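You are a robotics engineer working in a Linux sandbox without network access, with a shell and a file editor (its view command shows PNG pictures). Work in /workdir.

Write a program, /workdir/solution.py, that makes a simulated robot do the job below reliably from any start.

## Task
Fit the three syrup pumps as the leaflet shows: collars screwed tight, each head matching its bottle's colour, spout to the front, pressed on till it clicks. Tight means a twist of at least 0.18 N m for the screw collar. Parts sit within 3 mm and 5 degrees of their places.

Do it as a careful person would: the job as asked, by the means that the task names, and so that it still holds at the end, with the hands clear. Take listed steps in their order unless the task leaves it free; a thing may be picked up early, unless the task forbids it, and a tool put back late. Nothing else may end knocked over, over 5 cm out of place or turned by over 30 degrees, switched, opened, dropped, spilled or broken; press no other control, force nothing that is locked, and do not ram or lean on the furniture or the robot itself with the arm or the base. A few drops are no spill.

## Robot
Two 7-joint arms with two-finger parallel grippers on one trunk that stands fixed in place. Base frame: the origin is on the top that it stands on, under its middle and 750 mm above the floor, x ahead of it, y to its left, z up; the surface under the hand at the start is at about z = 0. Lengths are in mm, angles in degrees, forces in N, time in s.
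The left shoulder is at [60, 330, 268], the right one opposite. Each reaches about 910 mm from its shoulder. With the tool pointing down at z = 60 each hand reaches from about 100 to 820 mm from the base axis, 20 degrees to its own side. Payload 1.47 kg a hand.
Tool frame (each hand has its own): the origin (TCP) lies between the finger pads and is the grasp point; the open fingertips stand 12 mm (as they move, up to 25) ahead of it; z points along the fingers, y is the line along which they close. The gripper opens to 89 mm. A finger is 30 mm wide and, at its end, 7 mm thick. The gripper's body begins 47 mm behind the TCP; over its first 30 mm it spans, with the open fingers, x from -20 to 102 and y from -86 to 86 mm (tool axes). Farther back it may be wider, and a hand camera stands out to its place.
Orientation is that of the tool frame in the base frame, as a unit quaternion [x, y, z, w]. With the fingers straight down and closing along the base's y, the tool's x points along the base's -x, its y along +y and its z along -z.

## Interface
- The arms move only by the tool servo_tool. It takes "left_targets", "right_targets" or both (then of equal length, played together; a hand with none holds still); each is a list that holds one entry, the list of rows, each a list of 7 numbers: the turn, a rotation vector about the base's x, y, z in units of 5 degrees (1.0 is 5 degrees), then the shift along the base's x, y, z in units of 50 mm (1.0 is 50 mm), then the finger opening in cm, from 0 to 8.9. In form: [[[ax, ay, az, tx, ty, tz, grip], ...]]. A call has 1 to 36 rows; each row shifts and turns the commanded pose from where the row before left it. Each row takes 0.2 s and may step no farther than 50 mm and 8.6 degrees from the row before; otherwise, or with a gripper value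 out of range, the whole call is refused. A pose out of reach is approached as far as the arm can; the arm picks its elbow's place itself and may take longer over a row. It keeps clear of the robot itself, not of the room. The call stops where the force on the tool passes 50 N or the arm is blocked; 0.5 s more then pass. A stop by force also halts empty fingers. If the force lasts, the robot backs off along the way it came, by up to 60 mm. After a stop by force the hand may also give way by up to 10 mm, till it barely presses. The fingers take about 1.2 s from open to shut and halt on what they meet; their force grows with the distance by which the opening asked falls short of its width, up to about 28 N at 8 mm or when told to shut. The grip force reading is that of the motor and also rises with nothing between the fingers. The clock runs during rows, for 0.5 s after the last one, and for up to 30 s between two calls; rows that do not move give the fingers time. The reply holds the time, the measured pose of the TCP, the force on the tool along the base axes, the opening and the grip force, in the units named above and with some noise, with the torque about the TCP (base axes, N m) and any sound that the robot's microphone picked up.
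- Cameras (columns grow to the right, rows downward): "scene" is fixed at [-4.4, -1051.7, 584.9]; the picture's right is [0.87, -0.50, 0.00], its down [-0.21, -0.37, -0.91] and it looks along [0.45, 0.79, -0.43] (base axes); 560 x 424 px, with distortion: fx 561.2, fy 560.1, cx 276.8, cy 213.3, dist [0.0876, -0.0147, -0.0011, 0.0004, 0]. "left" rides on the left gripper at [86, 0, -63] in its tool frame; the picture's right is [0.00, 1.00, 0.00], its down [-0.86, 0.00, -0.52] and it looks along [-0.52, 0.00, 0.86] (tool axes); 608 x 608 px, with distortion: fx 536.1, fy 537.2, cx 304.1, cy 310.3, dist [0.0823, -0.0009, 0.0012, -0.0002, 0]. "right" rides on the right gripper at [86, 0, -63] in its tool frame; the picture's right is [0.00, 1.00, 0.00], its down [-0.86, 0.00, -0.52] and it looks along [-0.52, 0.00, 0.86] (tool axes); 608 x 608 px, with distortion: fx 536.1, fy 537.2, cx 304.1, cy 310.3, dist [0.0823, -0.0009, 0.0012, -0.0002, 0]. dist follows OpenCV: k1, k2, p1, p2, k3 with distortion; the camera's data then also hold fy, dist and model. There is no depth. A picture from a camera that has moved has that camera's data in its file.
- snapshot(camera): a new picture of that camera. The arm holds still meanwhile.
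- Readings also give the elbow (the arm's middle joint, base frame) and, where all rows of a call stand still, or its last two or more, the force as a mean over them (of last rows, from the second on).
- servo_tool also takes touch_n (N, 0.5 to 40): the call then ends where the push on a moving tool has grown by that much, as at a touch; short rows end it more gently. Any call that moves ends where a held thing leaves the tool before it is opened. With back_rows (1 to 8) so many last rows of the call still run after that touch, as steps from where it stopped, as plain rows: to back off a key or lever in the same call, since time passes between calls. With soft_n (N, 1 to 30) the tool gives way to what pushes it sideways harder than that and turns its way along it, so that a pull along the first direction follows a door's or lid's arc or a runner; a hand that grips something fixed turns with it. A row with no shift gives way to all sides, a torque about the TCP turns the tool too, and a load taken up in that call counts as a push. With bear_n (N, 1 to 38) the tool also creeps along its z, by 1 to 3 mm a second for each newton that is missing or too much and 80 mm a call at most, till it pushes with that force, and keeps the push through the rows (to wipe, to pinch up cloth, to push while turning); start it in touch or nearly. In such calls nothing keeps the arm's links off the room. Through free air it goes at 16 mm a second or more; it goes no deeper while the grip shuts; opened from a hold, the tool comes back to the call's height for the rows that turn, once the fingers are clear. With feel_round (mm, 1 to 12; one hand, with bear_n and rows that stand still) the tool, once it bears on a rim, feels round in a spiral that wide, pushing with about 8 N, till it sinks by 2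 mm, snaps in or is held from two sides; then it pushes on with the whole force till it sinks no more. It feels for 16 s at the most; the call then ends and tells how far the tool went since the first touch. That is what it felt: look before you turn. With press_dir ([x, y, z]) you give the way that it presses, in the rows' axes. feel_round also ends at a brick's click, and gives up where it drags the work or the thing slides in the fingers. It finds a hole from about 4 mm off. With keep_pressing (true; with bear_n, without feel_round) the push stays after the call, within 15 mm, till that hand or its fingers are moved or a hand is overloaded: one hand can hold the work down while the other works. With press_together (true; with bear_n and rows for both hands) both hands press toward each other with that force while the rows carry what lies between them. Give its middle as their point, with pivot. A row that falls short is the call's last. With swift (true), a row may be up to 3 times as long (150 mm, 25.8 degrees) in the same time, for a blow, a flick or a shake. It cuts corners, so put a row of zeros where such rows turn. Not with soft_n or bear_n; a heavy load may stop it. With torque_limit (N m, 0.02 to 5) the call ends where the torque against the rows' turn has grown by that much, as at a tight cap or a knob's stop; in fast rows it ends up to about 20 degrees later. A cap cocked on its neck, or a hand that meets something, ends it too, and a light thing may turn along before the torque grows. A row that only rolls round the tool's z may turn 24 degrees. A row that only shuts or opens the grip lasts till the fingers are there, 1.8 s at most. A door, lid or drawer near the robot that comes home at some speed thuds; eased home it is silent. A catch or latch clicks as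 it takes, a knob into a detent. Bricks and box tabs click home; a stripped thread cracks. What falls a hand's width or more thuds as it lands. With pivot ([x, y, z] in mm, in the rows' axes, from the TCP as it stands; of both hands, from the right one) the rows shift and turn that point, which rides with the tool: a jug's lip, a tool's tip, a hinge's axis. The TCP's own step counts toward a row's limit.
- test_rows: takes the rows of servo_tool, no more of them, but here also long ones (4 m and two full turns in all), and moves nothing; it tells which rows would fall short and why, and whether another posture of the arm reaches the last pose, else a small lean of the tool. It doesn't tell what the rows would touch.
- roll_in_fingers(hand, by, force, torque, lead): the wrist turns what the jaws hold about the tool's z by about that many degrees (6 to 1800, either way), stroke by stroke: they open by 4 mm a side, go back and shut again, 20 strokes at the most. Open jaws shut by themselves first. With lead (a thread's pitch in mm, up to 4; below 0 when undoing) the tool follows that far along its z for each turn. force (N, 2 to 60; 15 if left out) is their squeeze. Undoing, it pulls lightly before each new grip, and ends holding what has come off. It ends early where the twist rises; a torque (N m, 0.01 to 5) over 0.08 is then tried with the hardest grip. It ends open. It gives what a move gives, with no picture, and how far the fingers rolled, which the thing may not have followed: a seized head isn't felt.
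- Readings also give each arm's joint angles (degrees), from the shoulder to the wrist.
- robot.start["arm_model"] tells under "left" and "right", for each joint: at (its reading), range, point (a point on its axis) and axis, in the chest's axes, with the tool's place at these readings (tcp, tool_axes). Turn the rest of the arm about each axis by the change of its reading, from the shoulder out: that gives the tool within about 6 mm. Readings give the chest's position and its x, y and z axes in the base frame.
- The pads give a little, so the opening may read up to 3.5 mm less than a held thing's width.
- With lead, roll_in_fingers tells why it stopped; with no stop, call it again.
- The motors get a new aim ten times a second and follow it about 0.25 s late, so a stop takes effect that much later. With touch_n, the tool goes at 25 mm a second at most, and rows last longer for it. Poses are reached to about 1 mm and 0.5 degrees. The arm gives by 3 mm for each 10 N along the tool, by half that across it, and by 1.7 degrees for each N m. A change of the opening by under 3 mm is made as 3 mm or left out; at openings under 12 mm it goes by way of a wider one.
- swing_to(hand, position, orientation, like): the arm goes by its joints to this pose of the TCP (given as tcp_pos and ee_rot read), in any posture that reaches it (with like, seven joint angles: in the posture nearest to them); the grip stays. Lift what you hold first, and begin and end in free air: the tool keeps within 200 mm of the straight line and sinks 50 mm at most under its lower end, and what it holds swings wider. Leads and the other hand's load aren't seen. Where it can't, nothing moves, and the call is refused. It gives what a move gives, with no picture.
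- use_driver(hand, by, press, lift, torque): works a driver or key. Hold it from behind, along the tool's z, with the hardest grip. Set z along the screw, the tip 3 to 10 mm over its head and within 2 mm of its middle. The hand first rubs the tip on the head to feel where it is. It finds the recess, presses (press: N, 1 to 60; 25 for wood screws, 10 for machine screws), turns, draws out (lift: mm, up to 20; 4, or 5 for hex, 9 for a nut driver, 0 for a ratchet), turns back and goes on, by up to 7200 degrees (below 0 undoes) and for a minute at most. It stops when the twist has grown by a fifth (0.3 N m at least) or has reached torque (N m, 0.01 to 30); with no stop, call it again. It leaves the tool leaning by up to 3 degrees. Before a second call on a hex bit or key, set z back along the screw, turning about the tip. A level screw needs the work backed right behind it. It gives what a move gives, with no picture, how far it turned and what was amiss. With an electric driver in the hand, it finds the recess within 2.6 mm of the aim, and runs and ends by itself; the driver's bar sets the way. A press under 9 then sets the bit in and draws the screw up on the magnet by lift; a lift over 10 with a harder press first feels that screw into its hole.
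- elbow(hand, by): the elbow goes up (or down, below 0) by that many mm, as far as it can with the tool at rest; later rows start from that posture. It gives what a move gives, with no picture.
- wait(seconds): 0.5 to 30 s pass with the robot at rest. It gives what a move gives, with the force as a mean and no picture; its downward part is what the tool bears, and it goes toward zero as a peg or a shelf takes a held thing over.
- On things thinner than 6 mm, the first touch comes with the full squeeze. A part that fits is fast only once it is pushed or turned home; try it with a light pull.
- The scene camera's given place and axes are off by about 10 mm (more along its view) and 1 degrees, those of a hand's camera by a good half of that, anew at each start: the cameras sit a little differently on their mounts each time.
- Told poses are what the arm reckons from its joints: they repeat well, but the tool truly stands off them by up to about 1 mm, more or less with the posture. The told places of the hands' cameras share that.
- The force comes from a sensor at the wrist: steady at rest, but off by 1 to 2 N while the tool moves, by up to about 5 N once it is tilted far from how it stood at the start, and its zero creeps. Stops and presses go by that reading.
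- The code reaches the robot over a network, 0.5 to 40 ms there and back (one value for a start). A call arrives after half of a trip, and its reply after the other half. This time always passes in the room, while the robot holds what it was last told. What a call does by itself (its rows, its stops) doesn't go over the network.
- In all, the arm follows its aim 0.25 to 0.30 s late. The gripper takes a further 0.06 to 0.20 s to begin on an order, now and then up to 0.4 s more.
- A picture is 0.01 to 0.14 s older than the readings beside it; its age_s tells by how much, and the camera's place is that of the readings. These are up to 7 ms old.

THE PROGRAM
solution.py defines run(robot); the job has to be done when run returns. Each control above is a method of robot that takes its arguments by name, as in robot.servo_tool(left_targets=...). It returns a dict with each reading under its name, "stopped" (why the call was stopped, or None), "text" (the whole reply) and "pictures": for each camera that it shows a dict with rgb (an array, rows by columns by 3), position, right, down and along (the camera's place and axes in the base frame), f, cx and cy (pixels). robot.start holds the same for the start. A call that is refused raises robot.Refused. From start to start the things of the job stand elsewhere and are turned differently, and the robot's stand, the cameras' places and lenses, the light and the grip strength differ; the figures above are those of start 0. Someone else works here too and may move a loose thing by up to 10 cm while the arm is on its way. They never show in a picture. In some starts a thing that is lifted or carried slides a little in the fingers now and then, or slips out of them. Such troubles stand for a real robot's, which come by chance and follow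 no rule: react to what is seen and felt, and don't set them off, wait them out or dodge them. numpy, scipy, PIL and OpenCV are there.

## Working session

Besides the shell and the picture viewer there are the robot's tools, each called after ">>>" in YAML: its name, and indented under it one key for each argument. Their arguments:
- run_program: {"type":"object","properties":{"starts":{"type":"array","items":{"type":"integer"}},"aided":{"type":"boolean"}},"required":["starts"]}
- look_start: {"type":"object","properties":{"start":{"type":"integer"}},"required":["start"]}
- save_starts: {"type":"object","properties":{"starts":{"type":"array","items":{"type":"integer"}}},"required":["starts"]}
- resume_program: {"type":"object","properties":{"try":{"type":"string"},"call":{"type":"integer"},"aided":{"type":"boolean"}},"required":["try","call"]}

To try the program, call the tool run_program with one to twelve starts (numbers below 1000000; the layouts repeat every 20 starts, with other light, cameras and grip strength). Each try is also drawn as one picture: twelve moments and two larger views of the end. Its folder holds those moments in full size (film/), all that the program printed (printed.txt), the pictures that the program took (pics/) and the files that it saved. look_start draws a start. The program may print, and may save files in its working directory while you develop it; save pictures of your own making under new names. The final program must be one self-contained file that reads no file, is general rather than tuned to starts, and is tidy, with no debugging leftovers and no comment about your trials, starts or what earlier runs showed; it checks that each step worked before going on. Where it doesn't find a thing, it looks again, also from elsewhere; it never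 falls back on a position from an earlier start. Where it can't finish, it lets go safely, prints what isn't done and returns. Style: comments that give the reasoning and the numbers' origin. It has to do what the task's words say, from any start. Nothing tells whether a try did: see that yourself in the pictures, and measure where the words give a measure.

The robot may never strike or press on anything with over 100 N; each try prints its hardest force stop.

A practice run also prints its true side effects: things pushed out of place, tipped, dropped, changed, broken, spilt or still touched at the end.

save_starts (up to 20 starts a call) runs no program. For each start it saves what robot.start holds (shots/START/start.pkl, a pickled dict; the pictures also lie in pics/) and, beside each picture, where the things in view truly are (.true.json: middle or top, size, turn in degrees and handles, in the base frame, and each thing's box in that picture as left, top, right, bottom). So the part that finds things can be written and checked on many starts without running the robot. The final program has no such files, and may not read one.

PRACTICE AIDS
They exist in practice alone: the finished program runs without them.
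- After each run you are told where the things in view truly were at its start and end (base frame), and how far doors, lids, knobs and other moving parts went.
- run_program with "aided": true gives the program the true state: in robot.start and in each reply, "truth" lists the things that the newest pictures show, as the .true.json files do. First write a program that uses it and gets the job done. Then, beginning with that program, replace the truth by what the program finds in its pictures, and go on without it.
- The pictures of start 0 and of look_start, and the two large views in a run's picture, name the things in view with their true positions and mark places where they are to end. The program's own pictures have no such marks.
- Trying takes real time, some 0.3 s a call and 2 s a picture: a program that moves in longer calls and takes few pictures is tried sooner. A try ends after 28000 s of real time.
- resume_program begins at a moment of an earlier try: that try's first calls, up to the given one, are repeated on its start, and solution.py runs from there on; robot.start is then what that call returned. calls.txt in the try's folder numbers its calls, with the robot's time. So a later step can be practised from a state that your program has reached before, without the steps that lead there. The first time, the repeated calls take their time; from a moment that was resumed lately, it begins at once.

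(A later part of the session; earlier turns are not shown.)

```bash
cd /workdir/runs; for s in 1 9 2 11; do echo == $s; grep -v "      step\|    pic\|locate\[" 014_start$s/printed.txt | cut -c1-210 | grep -v "press:\|lined up\|PICKED"; done
```

```text
== 1
[  31.2|   55] calibrate 0.46 [  2.74  -3.72 -30.33] [ 0.32 -0.49  0.26]
[  31.2|   91] calibrate 0.22 [  2.55  -5.91 -29.09] [ 0.18 -0.41  0.31]
[  31.2|  164] SURVEY rack [ 420.66 -102.34  143.5 ] [ 0.36  0.14 87.43] fitted [0, 0, 0]
[  31.2|  164]      pump None [407.8  130.2  130.81] tilt 0.0 yaw -0.0 s 0.86 n 2
[  31.2|  164]      pump None [337.83 132.27 130.8 ] tilt 0.0 yaw -0.0 s 0.84 n 2
[  31.2|  164]      pump None [267.58 134.48 130.37] tilt 0.0 yaw 0.0 s 0.82 n 1
[  31.2|  164]      collar None [235.62 -94.28  27.34] tilt 0.0 yaw 0.0 s 0.93 n 6
[  31.2|  164]      collar None [253.12 -14.74  27.62] tilt 0.0 yaw 0.0 s 0.92 n 5
[  31.2|  164]      collar None [ 233.02 -174.44   26.95] tilt 0.0 yaw 0.0 s 0.94 n 4
[  31.2|  164]      head 2 [ 413.99 -325.05   33.46] tilt 0.0 yaw -122.6 s 0.80 n 4
[  31.2|  164]      head 0 [ 321.54 -322.51   32.69] tilt 0.0 yaw -162.2 s 0.81 n 4
[  31.2|  164]      head 1 [ 229.78 -319.58   32.9 ] tilt 0.0 yaw 142.7 s 0.81 n 3
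[  98.4|  227]   call 51 servo_tool heard None stopped stopped in row 5 (right hand): the force on the tool changed [417.3, -197.7, 172.9] [0.0, 0.0, 0.8] w 16.0  
[ 118.1|  244] EXAMINE pump 0 off [-0.18 -0.42 -0.01] [-0.28 -0.14 -0.  ] 0.83 rack yaw 87.5 | true [416.0, -197.0, 105.0] yaw -95.0 tilt 0
[ 158.6|  291]   call 88 servo_tool heard None stopped stopped in row 5 (right hand): the force on the tool changed [420.3, -102.7, 173.6] [-0.1, 0.1, 0.4] w 16.0  
[ 178.1|  307] EXAMINE pump 1 off [-0.02  0.79  0.03] [-0.33 -0.1  -0.  ] 0.85 rack yaw 87.6 | true [419.0, -102.0, 105.0] yaw -94.0 tilt 0
[ 237.2|  368] EXAMINE pump 2 off [ 0.3   0.68 -0.24] [ 0.05  0.05 -0.  ] 0.82 rack yaw 87.0 | true [424.0, -7.0, 105.0] yaw -95.0 tilt 0
[ 278.7|  415]   call 165 servo_tool heard None stopped stopped in row 3 (right hand): the force on the tool changed [416.9, -197.4, 172.8] [-0.2, -0.4, 0.7] w 38.8  
[ 297.8|  432] EXAMINE collar 0 off [0.23 0.01 8.55] [ 0.02 -0.1  -0.  ] 0.84 rack yaw 87.7 | true [416.0, -197.0, 149.0] yaw -47.0 tilt 0
[ 351.6|  525]   call 182 roll_in_fingers heard None stopped None [415.8, -197.7, 160.0] [0.0, 0.3, 0.0] w 57.6 720.0 5
[ 389.8|  606]   call 183 roll_in_fingers heard None stopped the twist at the wrist rose to the torque asked for [415.2, -197.8, 156.6] [0.0, 0.1, 0.0] w 58.0 359.0 5
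[ 405.5|  622] EXAMINE collar 0 off [ 0.24  0.17 -0.13] [ 0.44 -0.33  0.  ] 0.84 rack yaw 87.6 | true [416.0, -197.0, 140.0] yaw -50.0 tilt 0
[ 448.7|  682]   call 222 servo_tool heard None stopped stopped in row 3 (right hand): the force on the tool changed [420.0, -102.5, 169.3] [0.2, -0.9, 1.4] w 38.4  
[ 469.1|  705] EXAMINE collar 1 off [ 0.21 -0.3   8.63] [ 0.08 -0.1   0.  ] 0.87 rack yaw 87.6 | true [420.0, -102.0, 149.0] yaw -43.0 tilt 0
[ 523.3|  810]   call 240 roll_in_fingers heard None stopped None [420.1, -102.8, 161.9] [-0.1, -0.2, -0.2] w 57.2 720.0 5
[ 563.2|  897]   call 241 roll_in_fingers heard None stopped the twist at the wrist rose to the torque asked for [420.3, -102.6, 158.2] [-0.2, 0.1, 0.0] w 57.2 377.0 5
[ 579.5|  913] EXAMINE collar 1 off [-0.05 -0.27 -0.12] [ 0.03 -0.14 -0.  ] 0.84 rack yaw 87.6 | true [420.0, -102.0, 140.0] yaw -70.0 tilt 0
[ 623.1|  964]   call 281 servo_tool heard None stopped stopped in row 3 (right hand): the force on the tool changed [419.7, -7.8, 171.6] [3.3, 1.1, -2.5] w 38.4  
[ 653.2| 1011] EXAMINE collar 2 off [-0.33 -0.25  8.64] [-0.   -0.04 -0.  ] 0.85 rack yaw 87.3 | true [424.0, -8.0, 149.0] yaw -43.0 tilt 0
[ 712.0| 1103]   call 309 roll_in_fingers heard None stopped None [424.1, -7.9, 161.6] [0.0, -0.1, 0.1] w 57.6 720.0 5
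[ 751.2| 1176]   call 310 roll_in_fingers heard None stopped the twist at the wrist rose to the torque asked for [424.4, -7.8, 158.6] [0.0, -0.1, 0.0] w 58.0 377.0 5
[ 767.5| 1191] EXAMINE collar 2 off [ 0.02 -0.34  0.01] [ 0.8  -0.37  0.  ] 0.81 rack yaw 87.4 | true [424.0, -7.0, 140.0] yaw -67.0 tilt 0
[ 812.2| 1238]   call 347 servo_tool heard None stopped stopped in row 1 (right hand): the force on the tool changed [413.3, -199.2, 217.8] [-0.1, -0.2, 0.1] w 27.6  
[ 851.0| 1311] EXAMINE head 0 off [-0.56 -1.47  5.64] [ 1.06 -1.58  0.16] 0.8 rack yaw 87.5 | true [434.0, -199.0, 192.0] yaw 88.0 tilt 4
[ 861.5| 1320]   call 379 servo_tool heard None stopped stopped in row 1 (right hand): the force on the tool changed [415.5, -197.2, 229.5] [-0.5, 0.2, 0.9] w 0.0  
[ 876.1| 1360]   call 390 servo_tool heard snap stopped stopped in row 3 (right hand): the force on the tool passed  [415.0, -197.0, 223.7] [-0.3, 0.0, 0.1] w 0.0  
[ 893.5| 1376] EXAMINE head 0 off [ 0.66 -0.56 -0.18] [-0.33 -0.   -0.12] 0.83 rack yaw 87.4 | true [435.0, -198.0, 186.0] yaw 88.0 tilt 1
[ 941.5| 1437]   call 431 servo_tool heard None stopped stopped in row 1 (right hand): the force on the tool changed [412.2, -99.7, 216.2] [-0.3, -0.6, 0.7] w 27.6  
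[ 979.7| 1511] EXAMINE head 1 off [-0.1  -0.14  5.35] [ 0.15  0.79 -0.17] 0.8 rack yaw 87.5 | true [438.0, -103.0, 191.0] yaw 88.0 tilt 0
[ 990.4| 1519]   call 465 servo_tool heard None stopped stopped in row 1 (right hand): the force on the tool changed [419.5, -102.0, 229.2] [-0.8, -0.4, 0.6] w 0.0  
[1003.7| 1553]   call 475 servo_tool heard snap stopped stopped in row 3 (right hand): the force on the tool passed  [418.9, -102.4, 223.8] [-1.5, -1.0, 1.6] w 0.0  
[1021.1| 1569] EXAMINE head 1 off [-0.52 -0.12 -0.09] [0.11 0.01 0.7 ] 0.75 rack yaw 87.5 | true [438.0, -103.0, 186.0] yaw 88.0 tilt 1
[1065.5| 1615]   call 511 servo_tool heard None stopped stopped in row 1 (right hand): the force on the tool changed [423.2, -7.3, 215.8] [-0.4, -0.5, -1.1] w 27.6  
[1104.8| 1684] EXAMINE head 2 off [0.36 0.36 5.45] [-0.46  1.22 -0.13] 0.82 rack yaw 87.3 | true [443.0, -8.0, 191.0] yaw 87.0 tilt 1
[1116.2| 1694]   call 545 servo_tool heard None stopped stopped in row 1 (right hand): the force on the tool changed [423.7, -7.3, 229.1] [-0.4, -0.7, 0.4] w 0.0  
[1127.1| 1728]   call 553 servo_tool heard snap stopped None [423.4, -7.7, 224.1] [-1.8, -1.7, 16.2] w 0.0  
[1144.7| 1748] EXAMINE head 2 off [-0.11  0.12  0.72] [ 0.15  0.23 -0.28] 0.75 rack yaw 87.3 | true [442.0, -8.0, 186.0] yaw 87.0 tilt 1
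[1144.7| 1748] END
== 9
[  32.6|   56] calibrate 0.23 [ -0.48   1.35 -15.84] [-0.42  0.76 -0.13]
[  32.6|   89] calibrate 0.2 [ -0.3   -0.04 -14.9 ] [-0.58  0.74 -0.15]
[  32.6|  148] SURVEY rack [430.54 -32.23 141.27] [  -1.23    0.43 -167.71] fitted [0, 0, 0]
[  32.6|  148]      pump None [400.09 123.51 130.  ] tilt 0.0 yaw -0.0 s 0.78 n 2
[  32.6|  148]      pump None [330.02 125.54 130.  ] tilt 0.0 yaw -0.0 s 0.78 n 2
[  32.6|  148]      pump None [260.18 127.72 130.77] tilt 0.0 yaw -0.0 s 0.79 n 1
[  32.6|  148]      collar None [ 225.85 -181.53   27.71] tilt 0.0 yaw 0.0 s 0.93 n 4
[  32.6|  148]      collar None [ 228.13 -101.56   27.33] tilt 0.0 yaw 0.0 s 0.90 n 4
[  32.6|  148]      collar None [230.54 -21.66  27.11] tilt 0.0 yaw 0.0 s 0.88 n 4
[  32.6|  148]      head 2 [ 406.93 -331.7    34.42] tilt 0.0 yaw -122.5 s 0.82 n 3
[  32.6|  148]      head 1 [ 222.8  -326.73   34.02] tilt 0.0 yaw 142.7 s 0.80 n 3
[  32.6|  148]      head 0 [ 314.36 -329.21   33.86] tilt 0.0 yaw -161.7 s 0.76 n 2
[  99.2|  211]   call 52 servo_tool heard None stopped stopped in row 5 (right hand): the force on the tool changed [524.2, -12.3, 169.7] [0.0, 0.6, 0.8] w 15.6  
[ 118.9|  227] EXAMINE pump 0 off [-0.54  0.   -1.25] [-0.02 -0.7   0.  ] 0.8 rack yaw -167.9 | true [523.0, -12.0, 102.0] yaw -106.0 tilt 1
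[ 163.5|  277]   call 94 servo_tool heard None stopped stopped in row 5 (right hand): the force on the tool changed [431.3, -32.0, 171.3] [0.0, 0.6, 0.5] w 15.9  
[ 183.0|  292] EXAMINE pump 1 off [-0.93 -0.18 -0.18] [ 0.46 -0.23  0.  ] 0.85 rack yaw -167.8 | true [431.0, -32.0, 103.0] yaw -101.0 tilt 1
[ 227.3|  337]   call 136 servo_tool heard None stopped stopped in row 5 (right hand): the force on the tool changed [336.8, -52.2, 172.4] [-0.1, 1.0, 0.7] w 15.9  
[ 246.6|  351] EXAMINE pump 2 off [ 0.94 -0.65 -0.3 ] [0.46 0.07 0.  ] 0.82 rack yaw -167.8 | true [336.0, -52.0, 105.0] yaw -94.0 tilt 1
[ 288.8|  395]   call 175 servo_tool heard None stopped stopped in row 3 (right hand): the force on the tool changed [519.6, -10.4, 165.2] [0.0, 0.7, 0.7] w 38.8  
[ 307.8|  411] EXAMINE collar 0 off [ 0.56 -0.22  8.95] [ 0.19  0.69 -0.  ] 0.83 rack yaw -167.8 | true [523.0, -12.0, 146.0] yaw -55.0 tilt 1
[ 363.2|  502]   call 192 roll_in_fingers heard None stopped None [524.0, -12.3, 156.8] [-0.2, 0.6, 0.3] w 58.0 720.0 5
[ 402.4|  584]   call 193 roll_in_fingers heard None stopped the twist at the wrist rose to the torque asked for [523.5, -12.3, 154.5] [-0.2, 0.5, -0.1] w 58.0 372.0 5
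[ 419.2|  601] EXAMINE collar 0 off [ 0.41 -0.39  0.17] [ 0.55  0.7  -0.  ] 0.75 rack yaw -168.0 | true [523.0, -12.0, 137.0] yaw -60.0 tilt 1
[ 464.8|  663]   call 235 servo_tool heard None stopped stopped in row 3 (right hand): the force on the tool changed [430.8, -32.0, 164.2] [0.2, 0.5, 0.7] w 38.0  
[ 484.2|  683] EXAMINE collar 1 off [-0.06  0.01  7.99] [0.32 0.66 0.  ] 0.82 rack yaw -167.8 | true [431.0, -32.0, 147.0] yaw -104.0 tilt 1
[ 539.8|  783]   call 252 roll_in_fingers heard None stopped None [431.1, -32.1, 158.7] [-0.2, 0.7, 0.1] w 57.6 720.0 5
[ 579.4|  865]   call 253 roll_in_fingers heard None stopped the twist at the wrist rose to the torque asked for [430.9, -32.4, 155.7] [-0.4, 0.6, 0.0] w 58.0 352.0 5
[ 596.0|  880] EXAMINE collar 1 off [-0.13  0.04 -0.67] [0.08 0.55 0.  ] 0.83 rack yaw -167.8 | true [431.0, -32.0, 138.0] yaw -114.0 tilt 1
[ 637.5|  927]   call 292 servo_tool heard None stopped stopped in row 3 (right hand): the force on the tool changed [333.8, -52.1, 168.4] [2.3, -0.6, 1.1] w 38.8  
[ 662.1|  958] EXAMINE collar 2 off [0.08 0.27 9.14] [-0.22 -0.19 -0.  ] 0.78 rack yaw -168.1 | true [338.0, -52.0, 148.0] yaw -95.0 tilt 1
[ 717.0| 1054]   call 313 roll_in_fingers heard None stopped None [338.2, -52.3, 160.9] [0.3, 0.5, 0.3] w 57.2 720.0 5
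[ 755.9| 1132]   call 314 roll_in_fingers heard None stopped the twist at the wrist rose to the torque asked for [338.2, -51.6, 158.3] [-0.1, 0.3, 0.1] w 57.2 362.0 5
[ 772.6| 1147] EXAMINE collar 2 off [ 0.15  0.2  -0.15] [-0.    0.39  0.  ] 0.76 rack yaw -168.1 | true [338.0, -52.0, 139.0] yaw -103.0 tilt 1
[ 820.3| 1197]   call 353 servo_tool heard None stopped stopped in row 1 (right hand): the force on the tool changed [524.4, -12.6, 212.5] [-0.1, 0.5, -0.5] w 27.2  
[ 867.3| 1284] EXAMINE head 0 off [ 0.49 -0.14  4.14] [ 0.1   0.62 -0.42] 0.76 rack yaw -167.6 | true [520.0, 6.0, 187.0] yaw -168.0 tilt 1
[ 877.9| 1293]   call 391 servo_tool heard None stopped stopped in row 1 (right hand): the force on the tool changed [525.0, -12.4, 224.2] [-0.4, 0.4, 1.2] w 0.0  
[ 889.9| 1325]   call 400 servo_tool heard snap stopped stopped in row 3 (right hand): the force on the tool passed  [527.6, -12.6, 220.2] [-2.2, 0.5, 3.9] w 0.0  
[ 907.3| 1343] EXAMINE head 0 off [0.36 0.23 0.13] [-0.74  0.22 -0.29] 0.78 rack yaw -167.5 | true [520.0, 6.0, 183.0] yaw -168.0 tilt 1
[ 949.3| 1390]   call 438 servo_tool heard None stopped stopped in row 1 (right hand): the force on the tool changed [430.8, -40.2, 214.3] [-0.1, 0.2, 0.7] w 27.6  
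[ 993.2| 1469] EXAMINE head 1 off [-0.44  0.06  5.58] [0.05 0.25 0.16] 0.77 rack yaw -167.6 | true [427.0, -14.0, 190.0] yaw -168.0 tilt 1
[1004.4| 1477]   call 474 servo_tool heard None stopped stopped in row 1 (right hand): the force on the tool changed [432.5, -32.3, 226.9] [-0.4, 0.5, 1.4] w 0.0  
[1019.5| 1516]   call 485 servo_tool heard snap stopped None [431.8, -32.5, 221.0] [-0.7, -0.8, 23.7] w 0.0  
[1037.2| 1533] EXAMINE head 1 off [-0.36  0.26 -0.09] [-0.73  0.39  0.03] 0.79 rack yaw -167.6 | true [428.0, -14.0, 184.0] yaw -168.0 tilt 0
[1087.7| 1590]   call 524 servo_tool heard None stopped stopped in row 1 (right hand): the force on the tool changed [338.7, -51.1, 215.7] [0.4, 0.5, -0.4] w 27.6  
[1127.0| 1649] EXAMINE head 2 off [ 1.36 -0.22  5.27] [0.7  1.91 1.07] 0.72 rack yaw -167.8 | true [334.0, -33.0, 190.0] yaw -167.0 tilt 2
[1138.2| 1657]   call 557 servo_tool heard None stopped stopped in row 1 (right hand): the force on the tool changed [339.1, -52.5, 228.0] [-0.4, 0.1, 1.1] w 0.0  
[1149.2| 1689]   call 565 servo_tool heard snap stopped None [338.9, -53.2, 222.8] [-1.4, -2.1, 18.7] w 0.0  
[1166.9| 1707] EXAMINE head 2 off [0.71 0.49 0.11] [-0.2   0.45  1.  ] 0.73 rack yaw -167.8 | true [334.0, -33.0, 186.0] yaw -167.0 tilt 0
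[1166.9| 1707] END
== 2
[  33.1|   60] calibrate 0.25 [1.15 5.23 7.94] [-0.55  0.6  -0.32]
[  33.1|   95] calibrate 0.25 [1.15 5.28 7.83] [-0.55  0.6  -0.31]
[  33.1|  164] SURVEY rack [392.82 -12.96 143.07] [ 0.19  0.23 76.23] fitted [0, 0, 0]
[  33.1|  164]      pump None [411.05 223.99 129.63] tilt 0.0 yaw 0.0 s 0.86 n 2
[  33.1|  164]      pump None [340.98 224.3  129.73] tilt 0.0 yaw 0.0 s 0.76 n 2
[  33.1|  164]      pump None [270.88 224.69 129.72] tilt 0.0 yaw -0.0 s 0.74 n 2
[  33.1|  164]      collar None [238.19 -56.28  27.19] tilt 0.0 yaw 0.0 s 0.92 n 5
[  33.1|  164]      collar None [ 232.97 -125.25   27.34] tilt 0.0 yaw 0.0 s 0.92 n 5
[  33.1|  164]      collar None [245.    74.82  27.21] tilt 0.0 yaw 0.0 s 0.92 n 4
[  33.1|  164]      head 2 [ 428.87 -231.25   33.92] tilt 0.0 yaw -120.8 s 0.78 n 4
[  33.1|  164]      head 0 [ 336.67 -230.8    33.6 ] tilt 0.0 yaw -160.5 s 0.75 n 4
[  33.1|  164]      head 1 [ 244.67 -230.38   33.51] tilt 0.0 yaw 144.0 s 0.80 n 3
[  99.3|  231]   call 52 servo_tool heard None stopped stopped in row 5 (right hand): the force on the tool changed [366.4, -105.9, 175.0] [-0.4, -0.3, 1.0] w 15.9  
[ 118.9|  248] EXAMINE pump 0 off [-0.32 -0.21 -1.13] [-0.42 -0.84 -0.  ] 0.81 rack yaw 76.3 | true [371.0, -105.0, 105.0] yaw -99.0 tilt 0
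[ 161.5|  296]   call 92 servo_tool heard None stopped stopped in row 5 (right hand): the force on the tool changed [393.4, -12.8, 172.5] [-0.5, 0.1, 1.0] w 15.9  
[ 181.0|  313] EXAMINE pump 1 off [-0.17  0.49 -0.12] [-0.32 -0.18  0.  ] 0.83 rack yaw 76.3 | true [392.0, -13.0, 105.0] yaw -95.0 tilt 0
[ 245.6|  378] EXAMINE pump 2 off [-0.81 -0.16 -0.49] [ 0.08 -0.01  0.  ] 0.82 rack yaw 76.2 | true [415.0, 79.0, 105.0] yaw -89.0 tilt 0
[ 288.0|  431]   call 172 servo_tool heard None stopped stopped in row 3 (right hand): the force on the tool changed [370.7, -105.1, 165.2] [-0.4, 0.2, 1.2] w 37.5  
[ 307.9|  449] EXAMINE collar 0 off [-0.14  0.21  8.45] [ 0.11 -0.22 -0.  ] 0.84 rack yaw 76.4 | true [370.0, -105.0, 149.0] yaw 123.0 tilt 0
[ 363.4|  547]   call 190 roll_in_fingers heard None stopped None [369.4, -105.2, 161.5] [-0.3, 0.0, 0.2] w 58.1 720.0 5
[ 401.7|  628]   call 191 roll_in_fingers heard None stopped the twist at the wrist rose to the torque asked for [370.5, -104.8, 158.0] [-0.4, 0.2, -0.2] w 58.3 360.0 5
[ 417.5|  645] EXAMINE collar 0 off [-0.21  0.32 -0.27] [ 0.05 -0.22 -0.  ] 0.78 rack yaw 76.4 | true [370.0, -105.0, 140.0] yaw 121.0 tilt 0
[ 460.1|  710]   call 231 servo_tool heard None stopped stopped in row 3 (right hand): the force on the tool changed [393.1, -12.7, 166.2] [-0.5, 0.4, 1.0] w 38.1  
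[ 479.9|  729] EXAMINE collar 1 off [ 0.27 -0.09  8.84] [0.07 0.09 0.  ] 0.86 rack yaw 76.2 | true [393.0, -13.0, 149.0] yaw -31.0 tilt 0
[ 535.5|  833]   call 249 roll_in_fingers heard None stopped None [392.6, -12.8, 160.0] [-0.4, 0.2, 0.1] w 57.2 720.0 5
[ 573.4|  923]   call 250 roll_in_fingers heard None stopped the twist at the wrist rose to the torque asked for [392.2, -13.5, 156.8] [-0.2, 0.2, 0.4] w 57.2 353.0 5
[ 590.2|  938] EXAMINE collar 1 off [ 0.15 -0.05  0.48] [-0.07 -0.28  0.  ] 0.85 rack yaw 76.2 | true [393.0, -13.0, 140.0] yaw -43.0 tilt 0
[ 633.3|  990]   call 289 servo_tool heard None stopped stopped in row 3 (right hand): the force on the tool changed [415.9, 79.9, 165.5] [0.0, 0.6, 1.1] w 38.3  
[ 653.2| 1008] EXAMINE collar 2 off [ 0.35 -0.07  8.23] [ 0.1  -0.04 -0.  ] 0.85 rack yaw 76.3 | true [415.0, 79.0, 149.0] yaw -89.0 tilt 0
[ 707.8| 1110]   call 306 roll_in_fingers heard None stopped None [414.7, 79.2, 161.2] [-0.4, 0.2, 0.4] w 57.2 720.0 5
[ 748.2| 1195]   call 307 roll_in_fingers heard None stopped the twist at the wrist rose to the torque asked for [415.4, 79.9, 159.0] [-0.1, -0.2, 0.9] w 57.2 362.0 5
[ 764.9| 1209] EXAMINE collar 2 off [ 0.37 -0.11 -0.44] [-0.   -0.15  0.  ] 0.81 rack yaw 76.4 | true [415.0, 79.0, 140.0] yaw -99.0 tilt 0
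[ 809.7| 1260]   call 344 servo_tool heard None stopped stopped in row 1 (right hand): the force on the tool changed [370.4, -105.6, 215.0] [1.0, 0.7, -4.3] w 27.5  
[ 852.0| 1347] EXAMINE head 0 off [ 1.17 -0.26  5.24] [-0.01  1.01 -0.37] 0.8 rack yaw 76.3 | true [389.0, -110.0, 190.0] yaw 75.0 tilt 1
[ 862.5| 1355]   call 380 servo_tool heard None stopped stopped in row 1 (right hand): the force on the tool changed [369.6, -104.4, 228.3] [-0.4, -0.1, 0.8] w 0.0  
[ 873.5| 1389]   call 388 servo_tool heard snap stopped None [369.1, -104.6, 223.1] [-1.6, -1.4, 18.2] w 0.0  
[ 891.0| 1406] EXAMINE head 0 off [ 0.77 -0.05  0.21] [-0.17 -0.11 -1.44] 0.8 rack yaw 76.3 | true [389.0, -110.0, 186.0] yaw 75.0 tilt 1
[ 935.6| 1455]   call 427 servo_tool heard None stopped stopped in row 1 (right hand): the force on the tool changed [389.2, -13.1, 216.6] [-0.3, -0.8, 1.5] w 27.5  
[ 974.7| 1528] EXAMINE head 1 off [0.75 0.55 6.33] [-1.33  2.52 -0.41] 0.78 rack yaw 76.3 | true [411.0, -17.0, 191.0] yaw 76.0 tilt 3
[ 985.7| 1536]   call 461 servo_tool heard None stopped stopped in row 1 (right hand): the force on the tool changed [392.7, -12.7, 229.5] [-0.2, 0.0, 0.7] w 0.0  
[1002.0| 1582]   call 473 servo_tool heard snap stopped stopped in row 4 (right hand): the force on the tool passed  [391.0, -13.7, 223.1] [-0.2, -0.1, 0.9] w 0.0  
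[1019.5| 1599] EXAMINE head 1 off [-0.62 -0.14  0.5 ] [ 0.28 -0.6  -0.53] 0.77 rack yaw 76.4 | true [411.0, -17.0, 186.0] yaw 76.0 tilt 1
[1064.4| 1641]   call 509 servo_tool heard None stopped stopped in row 1 (right hand): the force on the tool changed [414.8, 78.8, 215.2] [0.6, 0.5, -2.3] w 27.5  
[1109.1| 1736] EXAMINE head 2 off [ 0.72 -0.62  4.13] [-0.06  1.38 -1.71] 0.76 rack yaw 76.3 | true [433.0, 74.0, 189.0] yaw 75.0 tilt 1
[1120.5| 1746]   call 547 servo_tool heard None stopped stopped in row 1 (right hand): the force on the tool changed [415.0, 79.8, 226.9] [-0.4, 0.1, 1.1] w 0.0  
[1130.1| 1777]   call 554 servo_tool heard snap stopped None [414.6, 79.7, 223.2] [-2.3, -1.3, 14.2] w 0.0  
[1147.8| 1796] EXAMINE head 2 off [ 0.26 -0.63  0.46] [-0.01  0.36 -1.6 ] 0.74 rack yaw 76.3 | true [433.0, 74.0, 186.0] yaw 75.0 tilt 0
[1147.8| 1796] END
== 11
[  32.6|   66] calibrate 0.26 [1.56 2.77 5.32] [ 0.04  0.14 -0.61]
[  32.6|   99] calibrate 0.29 [1.61 2.78 5.29] [ 0.03  0.12 -0.6 ]
[  32.6|  156] SURVEY rack [440.94 -65.94 141.65] [  -1.33    0.34 -166.53] fitted [0, 0, 0]
[  32.6|  156]      pump None [319.32 130.28 130.61] tilt 0.0 yaw 0.0 s 0.79 n 2
[  32.6|  156]      pump None [389.4  130.2  130.64] tilt 0.0 yaw -0.0 s 0.75 n 2
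[  32.6|  156]      pump None [249.73 130.47 131.12] tilt 0.0 yaw -0.0 s 0.77 n 1
[  32.6|  156]      collar None [223.92 -19.64  27.02] tilt 0.0 yaw 0.0 s 0.91 n 4
[  32.6|  156]      collar None [ 223.9  -179.73   27.16] tilt 0.0 yaw 0.0 s 0.90 n 3
[  32.6|  156]      collar None [224.03 -99.7   27.22] tilt 0.0 yaw 0.0 s 0.89 n 3
[  32.6|  156]      head 2 [ 409.16 -324.87   34.42] tilt 0.0 yaw -120.3 s 0.81 n 4
[  32.6|  156]      head 1 [ 224.72 -325.17   33.48] tilt 0.0 yaw 143.8 s 0.77 n 3
[  32.6|  156]      head 0 [ 316.78 -325.18   33.48] tilt 0.0 yaw -160.5 s 0.77 n 3
[ 122.8|  238] EXAMINE pump 0 off [-0.59  0.03 -1.53] [-0.34 -1.14 -0.  ] 0.79 rack yaw -166.6 | true [533.0, -44.0, 102.0] yaw -92.0 tilt 1
[ 167.2|  286]   call 96 servo_tool heard None stopped stopped in row 5 (right hand): the force on the tool changed [441.6, -66.0, 171.6] [0.3, 0.2, 0.0] w 16.0  
[ 186.8|  302] EXAMINE pump 1 off [-0.64 -0.17 -0.35] [ 0.07 -0.32  0.  ] 0.8 rack yaw -166.6 | true [440.0, -66.0, 103.0] yaw -92.0 tilt 1
[ 233.0|  348]   call 138 servo_tool heard None stopped stopped in row 5 (right hand): the force on the tool changed [349.0, -88.9, 173.5] [0.4, -0.1, 0.6] w 16.0  
[ 252.4|  363] EXAMINE pump 2 off [-0.2   0.54 -0.74] [-0.07 -0.04 -0.  ] 0.79 rack yaw -166.4 | true [348.0, -89.0, 105.0] yaw -91.0 tilt 1
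[ 294.7|  410]   call 177 servo_tool heard None stopped stopped in row 3 (right hand): the force on the tool changed [534.1, -44.2, 162.5] [0.3, -0.8, 1.4] w 38.4  
[ 325.3|  464] EXAMINE collar 0 off [ 0.34 -0.01  8.28] [0.03 0.88 0.  ] 0.83 rack yaw -166.6 | true [533.0, -44.0, 145.0] yaw -45.0 tilt 1
[ 379.1|  569]   call 202 roll_in_fingers heard None stopped None [533.3, -44.2, 158.2] [0.5, -0.2, -0.4] w 57.3 720.0 5
[ 440.4|  695]   call 203 roll_in_fingers heard None stopped the twist at the wrist rose to the torque asked for [534.5, -44.9, 154.7] [0.3, 0.0, -0.4] w 56.3 334.0 9
[ 456.4|  711] EXAMINE collar 0 off [ 0.33 -0.   -0.45] [-0.29  0.6  -0.  ] 0.7 rack yaw -167.4 | true [534.0, -45.0, 136.0] yaw -56.0 tilt 1
[ 498.4|  764]   call 242 servo_tool heard None stopped stopped in row 3 (right hand): the force on the tool changed [437.5, -64.3, 167.1] [-0.4, -0.3, 0.7] w 38.7  
[ 517.4|  783] EXAMINE collar 1 off [0.49 0.14 8.17] [0.4  0.64 0.  ] 0.78 rack yaw -167.2 | true [441.0, -66.0, 147.0] yaw -48.0 tilt 1
[ 572.4|  881]   call 259 roll_in_fingers heard None stopped None [441.6, -66.0, 158.0] [0.4, 0.0, 0.4] w 57.6 720.0 5
[ 612.0|  952]   call 260 roll_in_fingers heard None stopped the twist at the wrist rose to the torque asked for [442.7, -65.8, 154.7] [0.5, -0.1, -0.3] w 57.9 352.0 5
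[ 628.8|  966] EXAMINE collar 1 off [ 0.67 -0.04 -0.12] [-0.22  0.58  0.  ] 0.71 rack yaw -171.8 | true [442.0, -66.0, 138.0] yaw -58.0 tilt 1
[ 673.5| 1017]   call 302 servo_tool heard None stopped stopped in row 3 (right hand): the force on the tool changed [348.6, -78.4, 165.3] [1.2, -0.4, 1.4] w 38.7  
[ 693.2| 1035] EXAMINE collar 2 off [ 0.33 -0.14  8.33] [-0.23  0.33  0.  ] 0.79 rack yaw -172.0 | true [348.0, -79.0, 148.0] yaw -82.0 tilt 1
[ 747.2| 1117]   call 319 roll_in_fingers heard None stopped None [348.6, -78.7, 159.7] [0.0, 0.1, -0.3] w 57.9 720.0 5
[ 786.3| 1188]   call 320 roll_in_fingers heard None stopped the twist at the wrist rose to the torque asked for [349.0, -78.9, 157.9] [0.6, -0.6, 0.0] w 57.9 366.0 5
[ 801.8| 1201] EXAMINE collar 2 off [ 0.26 -0.38 -0.34] [ 0.47  0.16 -0.  ] 0.68 rack yaw -171.8 | true [348.0, -79.0, 139.0] yaw -88.0 tilt 1
[ 849.6| 1253]   call 359 servo_tool heard None stopped stopped in row 1 (right hand): the force on the tool changed [538.4, -52.1, 211.5] [-1.0, -0.3, -0.1] w 27.5  
[ 893.9| 1332] EXAMINE head 0 off [0.36 0.68 5.89] [-0.66  0.23 -0.77] 0.78 rack yaw -172.2 | true [535.0, -34.0, 187.0] yaw -173.0 tilt 0
[ 904.6| 1340]   call 395 servo_tool heard None stopped stopped in row 1 (right hand): the force on the tool changed [539.8, -52.4, 224.2] [-0.3, -0.6, 1.3] w 0.0  
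[ 918.3| 1375]   call 405 servo_tool heard snap stopped None [543.5, -52.6, 216.9] [0.4, -1.2, 16.0] w 0.0  
[ 935.9| 1392] EXAMINE head 0 off [0.16 1.08 1.16] [-1.11 -0.12 -1.08] 0.7 rack yaw -172.1 | true [534.0, -34.0, 182.0] yaw -173.0 tilt 1
Yellow bottle: the head is not where it was.
[ 992.7| 1452] SURVEY rack [442.52 -65.24 140.62] [  -1.27    0.03 -172.01] fitted [3, 2, 2]
[ 992.7| 1452]      head 2 [ 409.11 -325.01   34.07] tilt 0.0 yaw -120.3 s 0.80 n 4
[ 992.7| 1452]      head 1 [ 285.47 -272.34   33.53] tilt 0.0 yaw 125.8 s 0.74 n 3
[1044.9| 1503]   call 477 servo_tool heard None stopped stopped in row 1 (right hand): the force on the tool changed [444.7, -61.4, 212.2] [0.9, 0.4, -4.7] w 27.5  
[1086.9| 1577] EXAMINE head 1 off [-0.41 -0.46  5.39] [-0.36 -0.86  0.3 ] 0.69 rack yaw -172.1 | true [441.0, -47.0, 189.0] yaw -171.0 tilt 1
[1097.7| 1584]   call 512 servo_tool heard None stopped stopped in row 1 (right hand): the force on the tool changed [443.7, -65.1, 226.1] [-0.3, -0.1, 1.0] w 0.0  
[1111.0| 1614]   call 522 servo_tool heard snap stopped stopped in row 3 (right hand): the force on the tool passed  [444.8, -65.0, 221.3] [0.2, -0.3, 0.3] w 0.0  
[1128.7| 1628] EXAMINE head 1 off [ 0.06 -0.33  0.15] [-0.79 -0.12  0.55] 0.72 rack yaw -172.1 | true [441.0, -47.0, 184.0] yaw -171.0 tilt 0
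[1176.9| 1678]   call 560 servo_tool heard None stopped stopped in row 1 (right hand): the force on the tool changed [350.3, -77.6, 216.4] [0.3, -0.8, 0.6] w 27.5  
[1214.7| 1755] EXAMINE head 2 off [ 0.32 -0.21  5.14] [0.62 1.08 1.41] 0.71 rack yaw -172.1 | true [347.0, -60.0, 190.0] yaw -171.0 tilt 2
[1226.1| 1765]   call 592 servo_tool heard None stopped stopped in row 1 (right hand): the force on the tool changed [350.8, -77.9, 228.1] [-0.2, -0.6, 1.0] w 0.0  
[1238.4| 1802]   call 601 servo_tool heard snap stopped None [350.4, -78.2, 222.3] [-1.0, -2.6, 20.1] w 0.0  
[1255.8| 1819] EXAMINE head 2 off [-0.11  0.83 -0.62] [-0.86 -0.01  1.26] 0.7 rack yaw -172.1 | true [347.0, -60.0, 185.0] yaw -171.0 tilt 0
[1255.8| 1819] END
```

```bash
cd /workdir/runs; for s in 4; do echo == $s; grep -v "      step\|    pic\|locate\[conf\|locate\[spot" 014_start$s/printed.txt | cut -c1-210 | head -120; done
```

```text
== 4
[  34.2|   58] calibrate 0.23 [-4.17  5.7   0.04] [ 0.09  0.72 -0.49]
[  34.2|   93] calibrate 0.18 [-4.24  5.51  0.19] [ 0.06  0.73 -0.49]
[  34.2|  107]     locate[track_rack] moved [ 0.01 -0.02 -0.01] [-0.    0.03 -0.01] support 0.87
[  34.2|  158] SURVEY rack [ 428.52 -139.59  141.41] [  -1.06   -0.05 -176.8 ] fitted [0, 0, 0]
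[  34.2|  158]      pump None [314.69  94.25 129.93] tilt 0.0 yaw -0.0 s 0.80 n 2
[  34.2|  158]      pump None [384.51  98.26 130.08] tilt 0.0 yaw -0.0 s 0.75 n 2
[  34.2|  158]      pump None [244.84  90.59 130.44] tilt 0.0 yaw -0.0 s 0.72 n 1
[  34.2|  158]      collar None [208.22 -68.45  27.45] tilt 0.0 yaw 0.0 s 0.90 n 4
[  34.2|  158]      collar None [ 233.65 -202.03   28.28] tilt 0.0 yaw 0.0 s 0.93 n 2
[  34.2|  158]      collar None [ 232.26 -140.46   27.36] tilt 0.0 yaw 0.0 s 0.94 n 2
[  34.2|  158]      head 2 [ 401.7  -358.03   33.43] tilt 0.0 yaw -33.0 s 0.79 n 3
[  34.2|  158]      head 1 [ 245.68 -364.98   33.52] tilt 0.0 yaw 147.2 s 0.75 n 3
[  34.2|  158]      head 0 [ 337.24 -359.75   32.95] tilt 0.0 yaw -157.1 s 0.79 n 2
[  71.5|  192]     locate[take] moved [0.19 0.45 0.02] [-0.04 -0.12 -0.  ] support 0.76
[  75.4|  195]     locate[take] moved [ 0.03 -0.02 -0.38] [-0.18  0.16  0.  ] support 0.8
[  81.9|  203]     locate[check_hold] moved [-0.11 -0.09  0.1 ] [ 0.02 -0.13  0.  ] support 0.81
[  81.9|  203] PICKED pump None [314.9   94.67 129.58] tilt 0.2 yaw -0.0 s 0.80 n 2 w 16.1 tool z [-0.  0. -1.] [  43.7    5.5   15.9  112.1   -1.7   62.6 -119.4]
[  90.0|  211]     locate[check_hold] moved [ 0.06  0.04 -0.1 ] [ 0.08 -0.03  0.  ] support 0.84
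[  90.0|  212]     locate[track_rack] moved [-0.3   0.38 -0.17] [-0.   -0.15 -0.07] support 0.88
[  92.7|  215]     locate[check_hold] moved [ 0.01 -0.01  0.  ] [ 0.   -0.03 -0.  ] support 0.81
[  92.7|  215]     locate[track_rack] moved [-0.24 -0.19 -0.16] [-0.01 -0.09  0.03] support 0.91
[  95.5|  218] lined up 0 off [  0.1   -0.28 122.19] [-0.   -0.23 -0.06] tool z [-0.01  0.   -1.  ]
[ 101.3|  224]   call 52 servo_tool heard None stopped stopped in row 5 (right hand): the force on the tool changed [524.0, -134.7, 169.7] [0.2, 0.2, 1.0] w 16.1  
[ 121.1|  241]     locate[track_rack] moved [0.43 0.1  0.33] [0.05 1.02 0.02] support 0.69
[ 121.1|  241] EXAMINE pump 0 off [ 0.11  0.37 -0.92] [ 0.07 -0.69  0.  ] 0.81 rack yaw -176.8 | true [523.0, -135.0, 102.0] yaw -84.0 tilt 1
[ 134.1|  254]     locate[take] moved [ 0.08  0.17 -0.09] [-0.12 -0.18 -0.  ] support 0.79
[ 138.1|  259]     locate[take] moved [ 0.04  0.19 -0.33] [-0.07  0.14  0.  ] support 0.78
[ 144.5|  267]     locate[check_hold] moved [-0.06 -0.01  0.18] [-0.14 -0.07 -0.  ] support 0.76
[ 144.5|  267] PICKED pump None [384.62  98.61 129.66] tilt 0.2 yaw -0.0 s 0.75 n 2 w 16.1 tool z [-0. -0. -1.] [  48.5   13.5    4.8  101.4   -1.2   65.2 -126.2]
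[ 152.3|  276]     locate[check_hold] moved [ 0.12  0.02 -0.2 ] [0.03 0.1  0.  ] support 0.8
[ 152.3|  276]     locate[track_rack] moved [-0.28 -0.04 -0.28] [-0.02  0.02 -0.  ] support 0.89
[ 155.1|  279]     locate[check_hold] moved [ 0.11 -0.   -0.38] [-0.03  0.77 -0.  ] support 0.77
[ 155.1|  280]     locate[track_rack] moved [-0.04 -0.16 -0.3 ] [-0.03  0.01  0.  ] support 0.88
[ 161.3|  285] lined up 1 off [  0.6    0.17 122.23] [ 0.2   0.08 -0.2 ] tool z [ 0.01  0.01 -1.  ]
[ 167.1|  291]   call 94 servo_tool heard None stopped stopped in row 5 (right hand): the force on the tool changed [428.0, -139.8, 171.6] [0.6, 0.1, 1.2] w 16.1  
[ 186.9|  306]     locate[track_rack] moved [0.39 0.12 1.62] [-0.19 -0.12 -0.08] support 0.65
[ 186.9|  306] EXAMINE pump 1 off [ 0.17  0.07 -0.96] [ 0.25 -0.66  0.  ] 0.81 rack yaw -176.9 | true [428.0, -140.0, 103.0] yaw -84.0 tilt 1
[ 198.6|  319]     locate[take] moved [-0.01  0.17 -0.27] [-0.08 -0.16  0.  ] support 0.8
[ 202.5|  322]     locate[take] moved [ 0.21  0.1  -0.31] [-0.08  0.03  0.  ] support 0.8
[ 209.2|  330]     locate[check_hold] moved [ 0.22  0.11 -0.11] [ 0.   -0.02  0.  ] support 0.72
[ 209.2|  330] PICKED pump None [245.04  90.86 129.86] tilt 0.2 yaw -0.0 s 0.72 n 1 w 16.1 tool z [-0. -0. -1.] [  60.9   -1.2    5.3  119.6    0.2   61.7 -113.7]
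[ 217.1|  338]     locate[check_hold] moved [-0.1   0.04  0.11] [-0.06 -0.07  0.  ] support 0.79
[ 217.1|  338]     locate[track_rack] moved [-0.6   0.06 -0.15] [0.01 0.23 0.06] support 0.87
[ 219.9|  341]     locate[check_hold] moved [ 0.01 -0.   -0.02] [-0.    0.04  0.  ] support 0.81
[ 219.9|  342]     locate[track_rack] moved [-0.08 -0.32 -0.14] [ 0.01  0.25 -0.06] support 0.9
[ 226.3|  347] lined up 2 off [ -1.26  -0.2  122.14] [-0.04 -0.04  0.1 ] tool z [ 0.  0. -1.]
[ 232.0|  352]   call 136 servo_tool heard None stopped stopped in row 5 (right hand): the force on the tool changed [333.5, -144.9, 172.7] [0.5, -0.1, 0.3] w 16.1  
[ 251.8|  367]     locate[track_rack] moved [0.84 0.24 0.06] [-0.02 -1.06 -0.21] support 0.63
[ 251.8|  368] EXAMINE pump 2 off [0.23 0.58 0.08] [ 0.19 -0.07  0.  ] 0.81 rack yaw -177.1 | true [333.0, -145.0, 105.0] yaw -83.0 tilt 1
[ 266.7|  379]     locate[take] moved [ 0.63 -0.22 -0.71] [ 0.02 -0.11 -0.  ] support 0.95
[ 270.6|  382]     locate[take] moved [0.06 0.22 0.47] [-0.28 -0.03 -0.  ] support 0.84
[ 276.9|  391]     locate[check_hold] moved [ 0.65  0.35 -0.53] [ 0.02 -0.6  -0.  ] support 0.87
[ 276.9|  391] PICKED collar None [208.91 -68.45  27.22] tilt 0.3 yaw 0.0 s 0.90 n 4 w 38.0 tool z [-0.   -0.01 -1.  ] [ 58.8 -19.5   1.8 160.8   0.6  38.9 -80.1]
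[ 284.5|  403]     locate[check_hold] moved [-0.02  0.03 -0.04] [-0.02  0.12  0.  ] support 0.86
[ 284.5|  403]     locate[track_rack] moved [-0.1  -0.09 -0.27] [-0.06 -0.05  0.01] support 0.79
[ 287.4|  408]     locate[check_hold] moved [ 0.22  0.01 -0.2 ] [-0.01 -0.19  0.  ] support 0.86
[ 287.4|  409]     locate[track_rack] moved [ 0.08 -0.4  -0.2 ] [ 0.04 -0.04  0.07] support 0.65
[ 293.9|  417] lined up 0 off [ 0.25 -0.84 59.33] [-0.15 -0.16 -0.2 ] tool z [-0.02  0.   -1.  ]
[ 296.9|  422]   call 178 servo_tool heard None stopped stopped in row 3 (right hand): the force on the tool changed [524.1, -134.8, 163.5] [0.2, 0.6, 0.7] w 37.5  
[ 316.5|  440]     locate[track_rack] moved [ 0.01  0.81 -0.14] [0.01 0.32 0.14] support 0.48
[ 316.5|  441] EXAMINE collar 0 off [-0.12 -0.25  7.66] [-0.05  0.02 -0.  ] 0.81 rack yaw -176.9 | true [523.0, -135.0, 146.0] yaw 67.0 tilt 1
[ 371.0|  548]   call 195 roll_in_fingers heard None stopped None [523.4, -134.7, 157.6] [0.1, 0.0, 0.2] w 57.3 720.0 5
[ 410.7|  637]   call 196 roll_in_fingers heard None stopped the twist at the wrist rose to the torque asked for [523.2, -134.7, 155.4] [0.3, 0.0, 0.2] w 57.3 360.0 5
[ 427.4|  654]     locate[track_rack] moved [-0.08  0.14 -0.17] [ 0.03  0.07 -0.2 ] support 0.4
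Red bottle: the rack is not where it was.
[ 459.9|  689]     locate[track_rack] moved [-0.17 -0.4   0.23] [-0.06  0.46  0.12] support 0.59
[ 459.9|  701] SURVEY rack [ 428.49 -139.9   141.75] [  -1.25    0.04 -176.89] fitted [1, 1, 1]
[ 459.9|  701]      collar None [ 523.55 -134.59  146.37] tilt 1.1 yaw -176.9 s 0.79 n 0
[ 459.9|  701]      collar None [ 233.48 -202.13   28.08] tilt 0.0 yaw 0.0 s 0.94 n 2
[ 459.9|  701]      collar None [ 232.33 -140.37   27.6 ] tilt 0.0 yaw 0.0 s 0.95 n 2
[ 459.9|  701]      head 2 [ 401.48 -358.24   33.43] tilt 0.0 yaw -32.9 s 0.83 n 3
[ 459.9|  701]      head 1 [ 245.6  -364.91   33.42] tilt 0.0 yaw 147.4 s 0.74 n 3
[ 459.9|  701]      head 0 [ 337.12 -359.83   32.86] tilt 0.0 yaw -157.1 s 0.80 n 2
[ 486.4|  722]     locate[track_rack] moved [-0.36  0.22  0.11] [-0.09  0.12 -0.43] support 0.39
Red bottle: the rack is not where it was.
[ 519.4|  755]     locate[track_rack] moved [-0.24 -0.04  0.2 ] [-0.05  0.38  0.07] support 0.59
[ 519.4|  766] SURVEY rack [ 428.57 -139.96  141.76] [  -1.28    0.07 -176.87] fitted [1, 1, 1]
[ 519.4|  766]      collar None [ 523.6  -134.61  146.41] tilt 1.0 yaw -176.9 s 0.80 n 0
[ 519.4|  766]      collar None [ 232.43 -140.23   27.88] tilt 0.0 yaw 0.0 s 0.96 n 2
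[ 519.4|  766]      collar None [ 233.54 -202.09   27.87] tilt 0.0 yaw 0.0 s 0.94 n 2
[ 519.4|  766]      head 2 [ 401.6  -358.22   33.46] tilt 0.0 yaw -33.0 s 0.80 n 3
[ 519.4|  766]      head 1 [ 245.74 -365.03   33.56] tilt 0.0 yaw 147.2 s 0.76 n 3
[ 519.4|  766]      head 0 [ 337.18 -359.94   32.98] tilt 0.0 yaw -157.1 s 0.80 n 2
[ 546.6|  788]     locate[track_rack] moved [-0.15 -0.11  0.05] [-0.08  0.23 -0.43] support 0.39
Red bottle: the rack is not where it was.
[ 578.0|  820]     locate[track_rack] moved [-0.09 -0.22  0.61] [-0.11  0.42  0.16] support 0.58
[ 578.0|  831] SURVEY rack [ 428.54 -139.96  141.93] [  -1.34    0.15 -176.85] fitted [1, 1, 1]
[ 578.0|  831]      collar None [ 523.34 -134.54  146.72] tilt 0.8 yaw -176.9 s 0.77 n 0
[ 578.0|  831]      collar None [ 232.56 -140.16   28.09] tilt 0.0 yaw 0.0 s 0.94 n 2
[ 578.0|  831]      collar None [ 233.43 -202.07   27.74] tilt 0.0 yaw 0.0 s 0.95 n 2
[ 578.0|  831]      head 2 [ 401.61 -358.18   33.64] tilt 0.0 yaw -33.0 s 0.79 n 3
[ 578.0|  831]      head 1 [ 245.82 -364.85   33.89] tilt 0.0 yaw 147.3 s 0.78 n 3
[ 578.0|  831]      head 0 [ 337.17 -359.88   33.27] tilt 0.0 yaw -157.0 s 0.80 n 2
[ 604.7|  851]     locate[track_rack] moved [-0.23  0.06 -0.21] [ 0.    0.42 -0.41] support 0.38
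Red bottle: the rack is not where it was.
[ 634.9|  880]     locate[track_rack] moved [-0.1  -0.24  0.06] [-0.02  0.45  0.07] support 0.6
[ 634.9|  891] SURVEY rack [ 428.31 -139.87  141.64] [  -1.3     0.01 -176.91] fitted [1, 1, 1]
[ 634.9|  891]      collar None [ 523.36 -134.57  146.28] tilt 0.9 yaw -176.9 s 0.80 n 0
[ 634.9|  891]      collar None [ 233.45 -201.99   28.2 ] tilt 0.0 yaw 0.0 s 0.93 n 2
[ 634.9|  891]      collar None [ 232.54 -140.25   28.16] tilt 0.0 yaw 0.0 s 0.93 n 2
[ 634.9|  891]      head 2 [ 401.36 -358.01   33.41] tilt 0.0 yaw -32.9 s 0.80 n 3
[ 634.9|  891]      head 1 [ 245.52 -364.77   33.64] tilt 0.0 yaw 147.3 s 0.75 n 3
[ 634.9|  891]      head 0 [ 336.99 -359.61   33.05] tilt 0.0 yaw -157.0 s 0.79 n 2
[ 660.9|  910]     locate[track_rack] moved [-0.63  0.2   0.2 ] [-0.05  0.2  -0.52] support 0.38
Red bottle: the rack is not where it was.
[ 690.9|  940]     locate[track_rack] moved [-0.22 -0.03  0.11] [-0.05  0.35  0.05] support 0.58
[ 690.9|  952] SURVEY rack [ 428.5  -140.13  141.7 ] [  -1.23    0.06 -176.9 ] fitted [1, 1, 1]
[ 690.9|  952]      collar None [ 523.52 -134.84  146.33] tilt 1.2 yaw -176.9 s 0.78 n 0
[ 690.9|  952]      collar None [ 232.29 -140.33   27.73] tilt 0.0 yaw 0.0 s 0.95 n 2
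[ 690.9|  952]      collar None [ 233.55 -201.96   28.43] tilt 0.0 yaw 0.0 s 0.94 n 2
[ 690.9|  952]      head 2 [ 401.64 -358.     33.75] tilt 0.0 yaw -32.9 s 0.80 n 3
[ 690.9|  952]      head 1 [ 245.78 -364.89   33.78] tilt 0.0 yaw 147.1 s 0.75 n 3
[ 690.9|  952]      head 0 [ 337.36 -359.46   33.43] tilt 0.0 yaw -157.1 s 0.79 n 2
[ 717.8|  971]     locate[track_rack] moved [-0.2  -0.14  0.14] [-0.12  0.16 -0.36] support 0.39
Red bottle: the rack is not where it was.
[ 751.0| 1002]     locate[track_rack] moved [-0.36 -0.28  0.73] [-0.05  0.45  0.12] support 0.59
[ 751.0| 1015] SURVEY rack [ 428.57 -139.96  141.77] [  -1.27    0.05 -176.88] fitted [1, 1, 1]
[ 751.0| 1015]      collar None [ 523.61 -134.63  146.39] tilt 1.0 yaw -176.9 s 0.79 n 0
[ 751.0| 1015]      collar None [ 233.46 -201.91   27.93] tilt 0.0 yaw 0.0 s 0.94 n 2
[ 751.0| 1015]      collar None [ 232.36 -140.18   27.9 ] tilt 0.0 yaw 0.0 s 0.93 n 2
```

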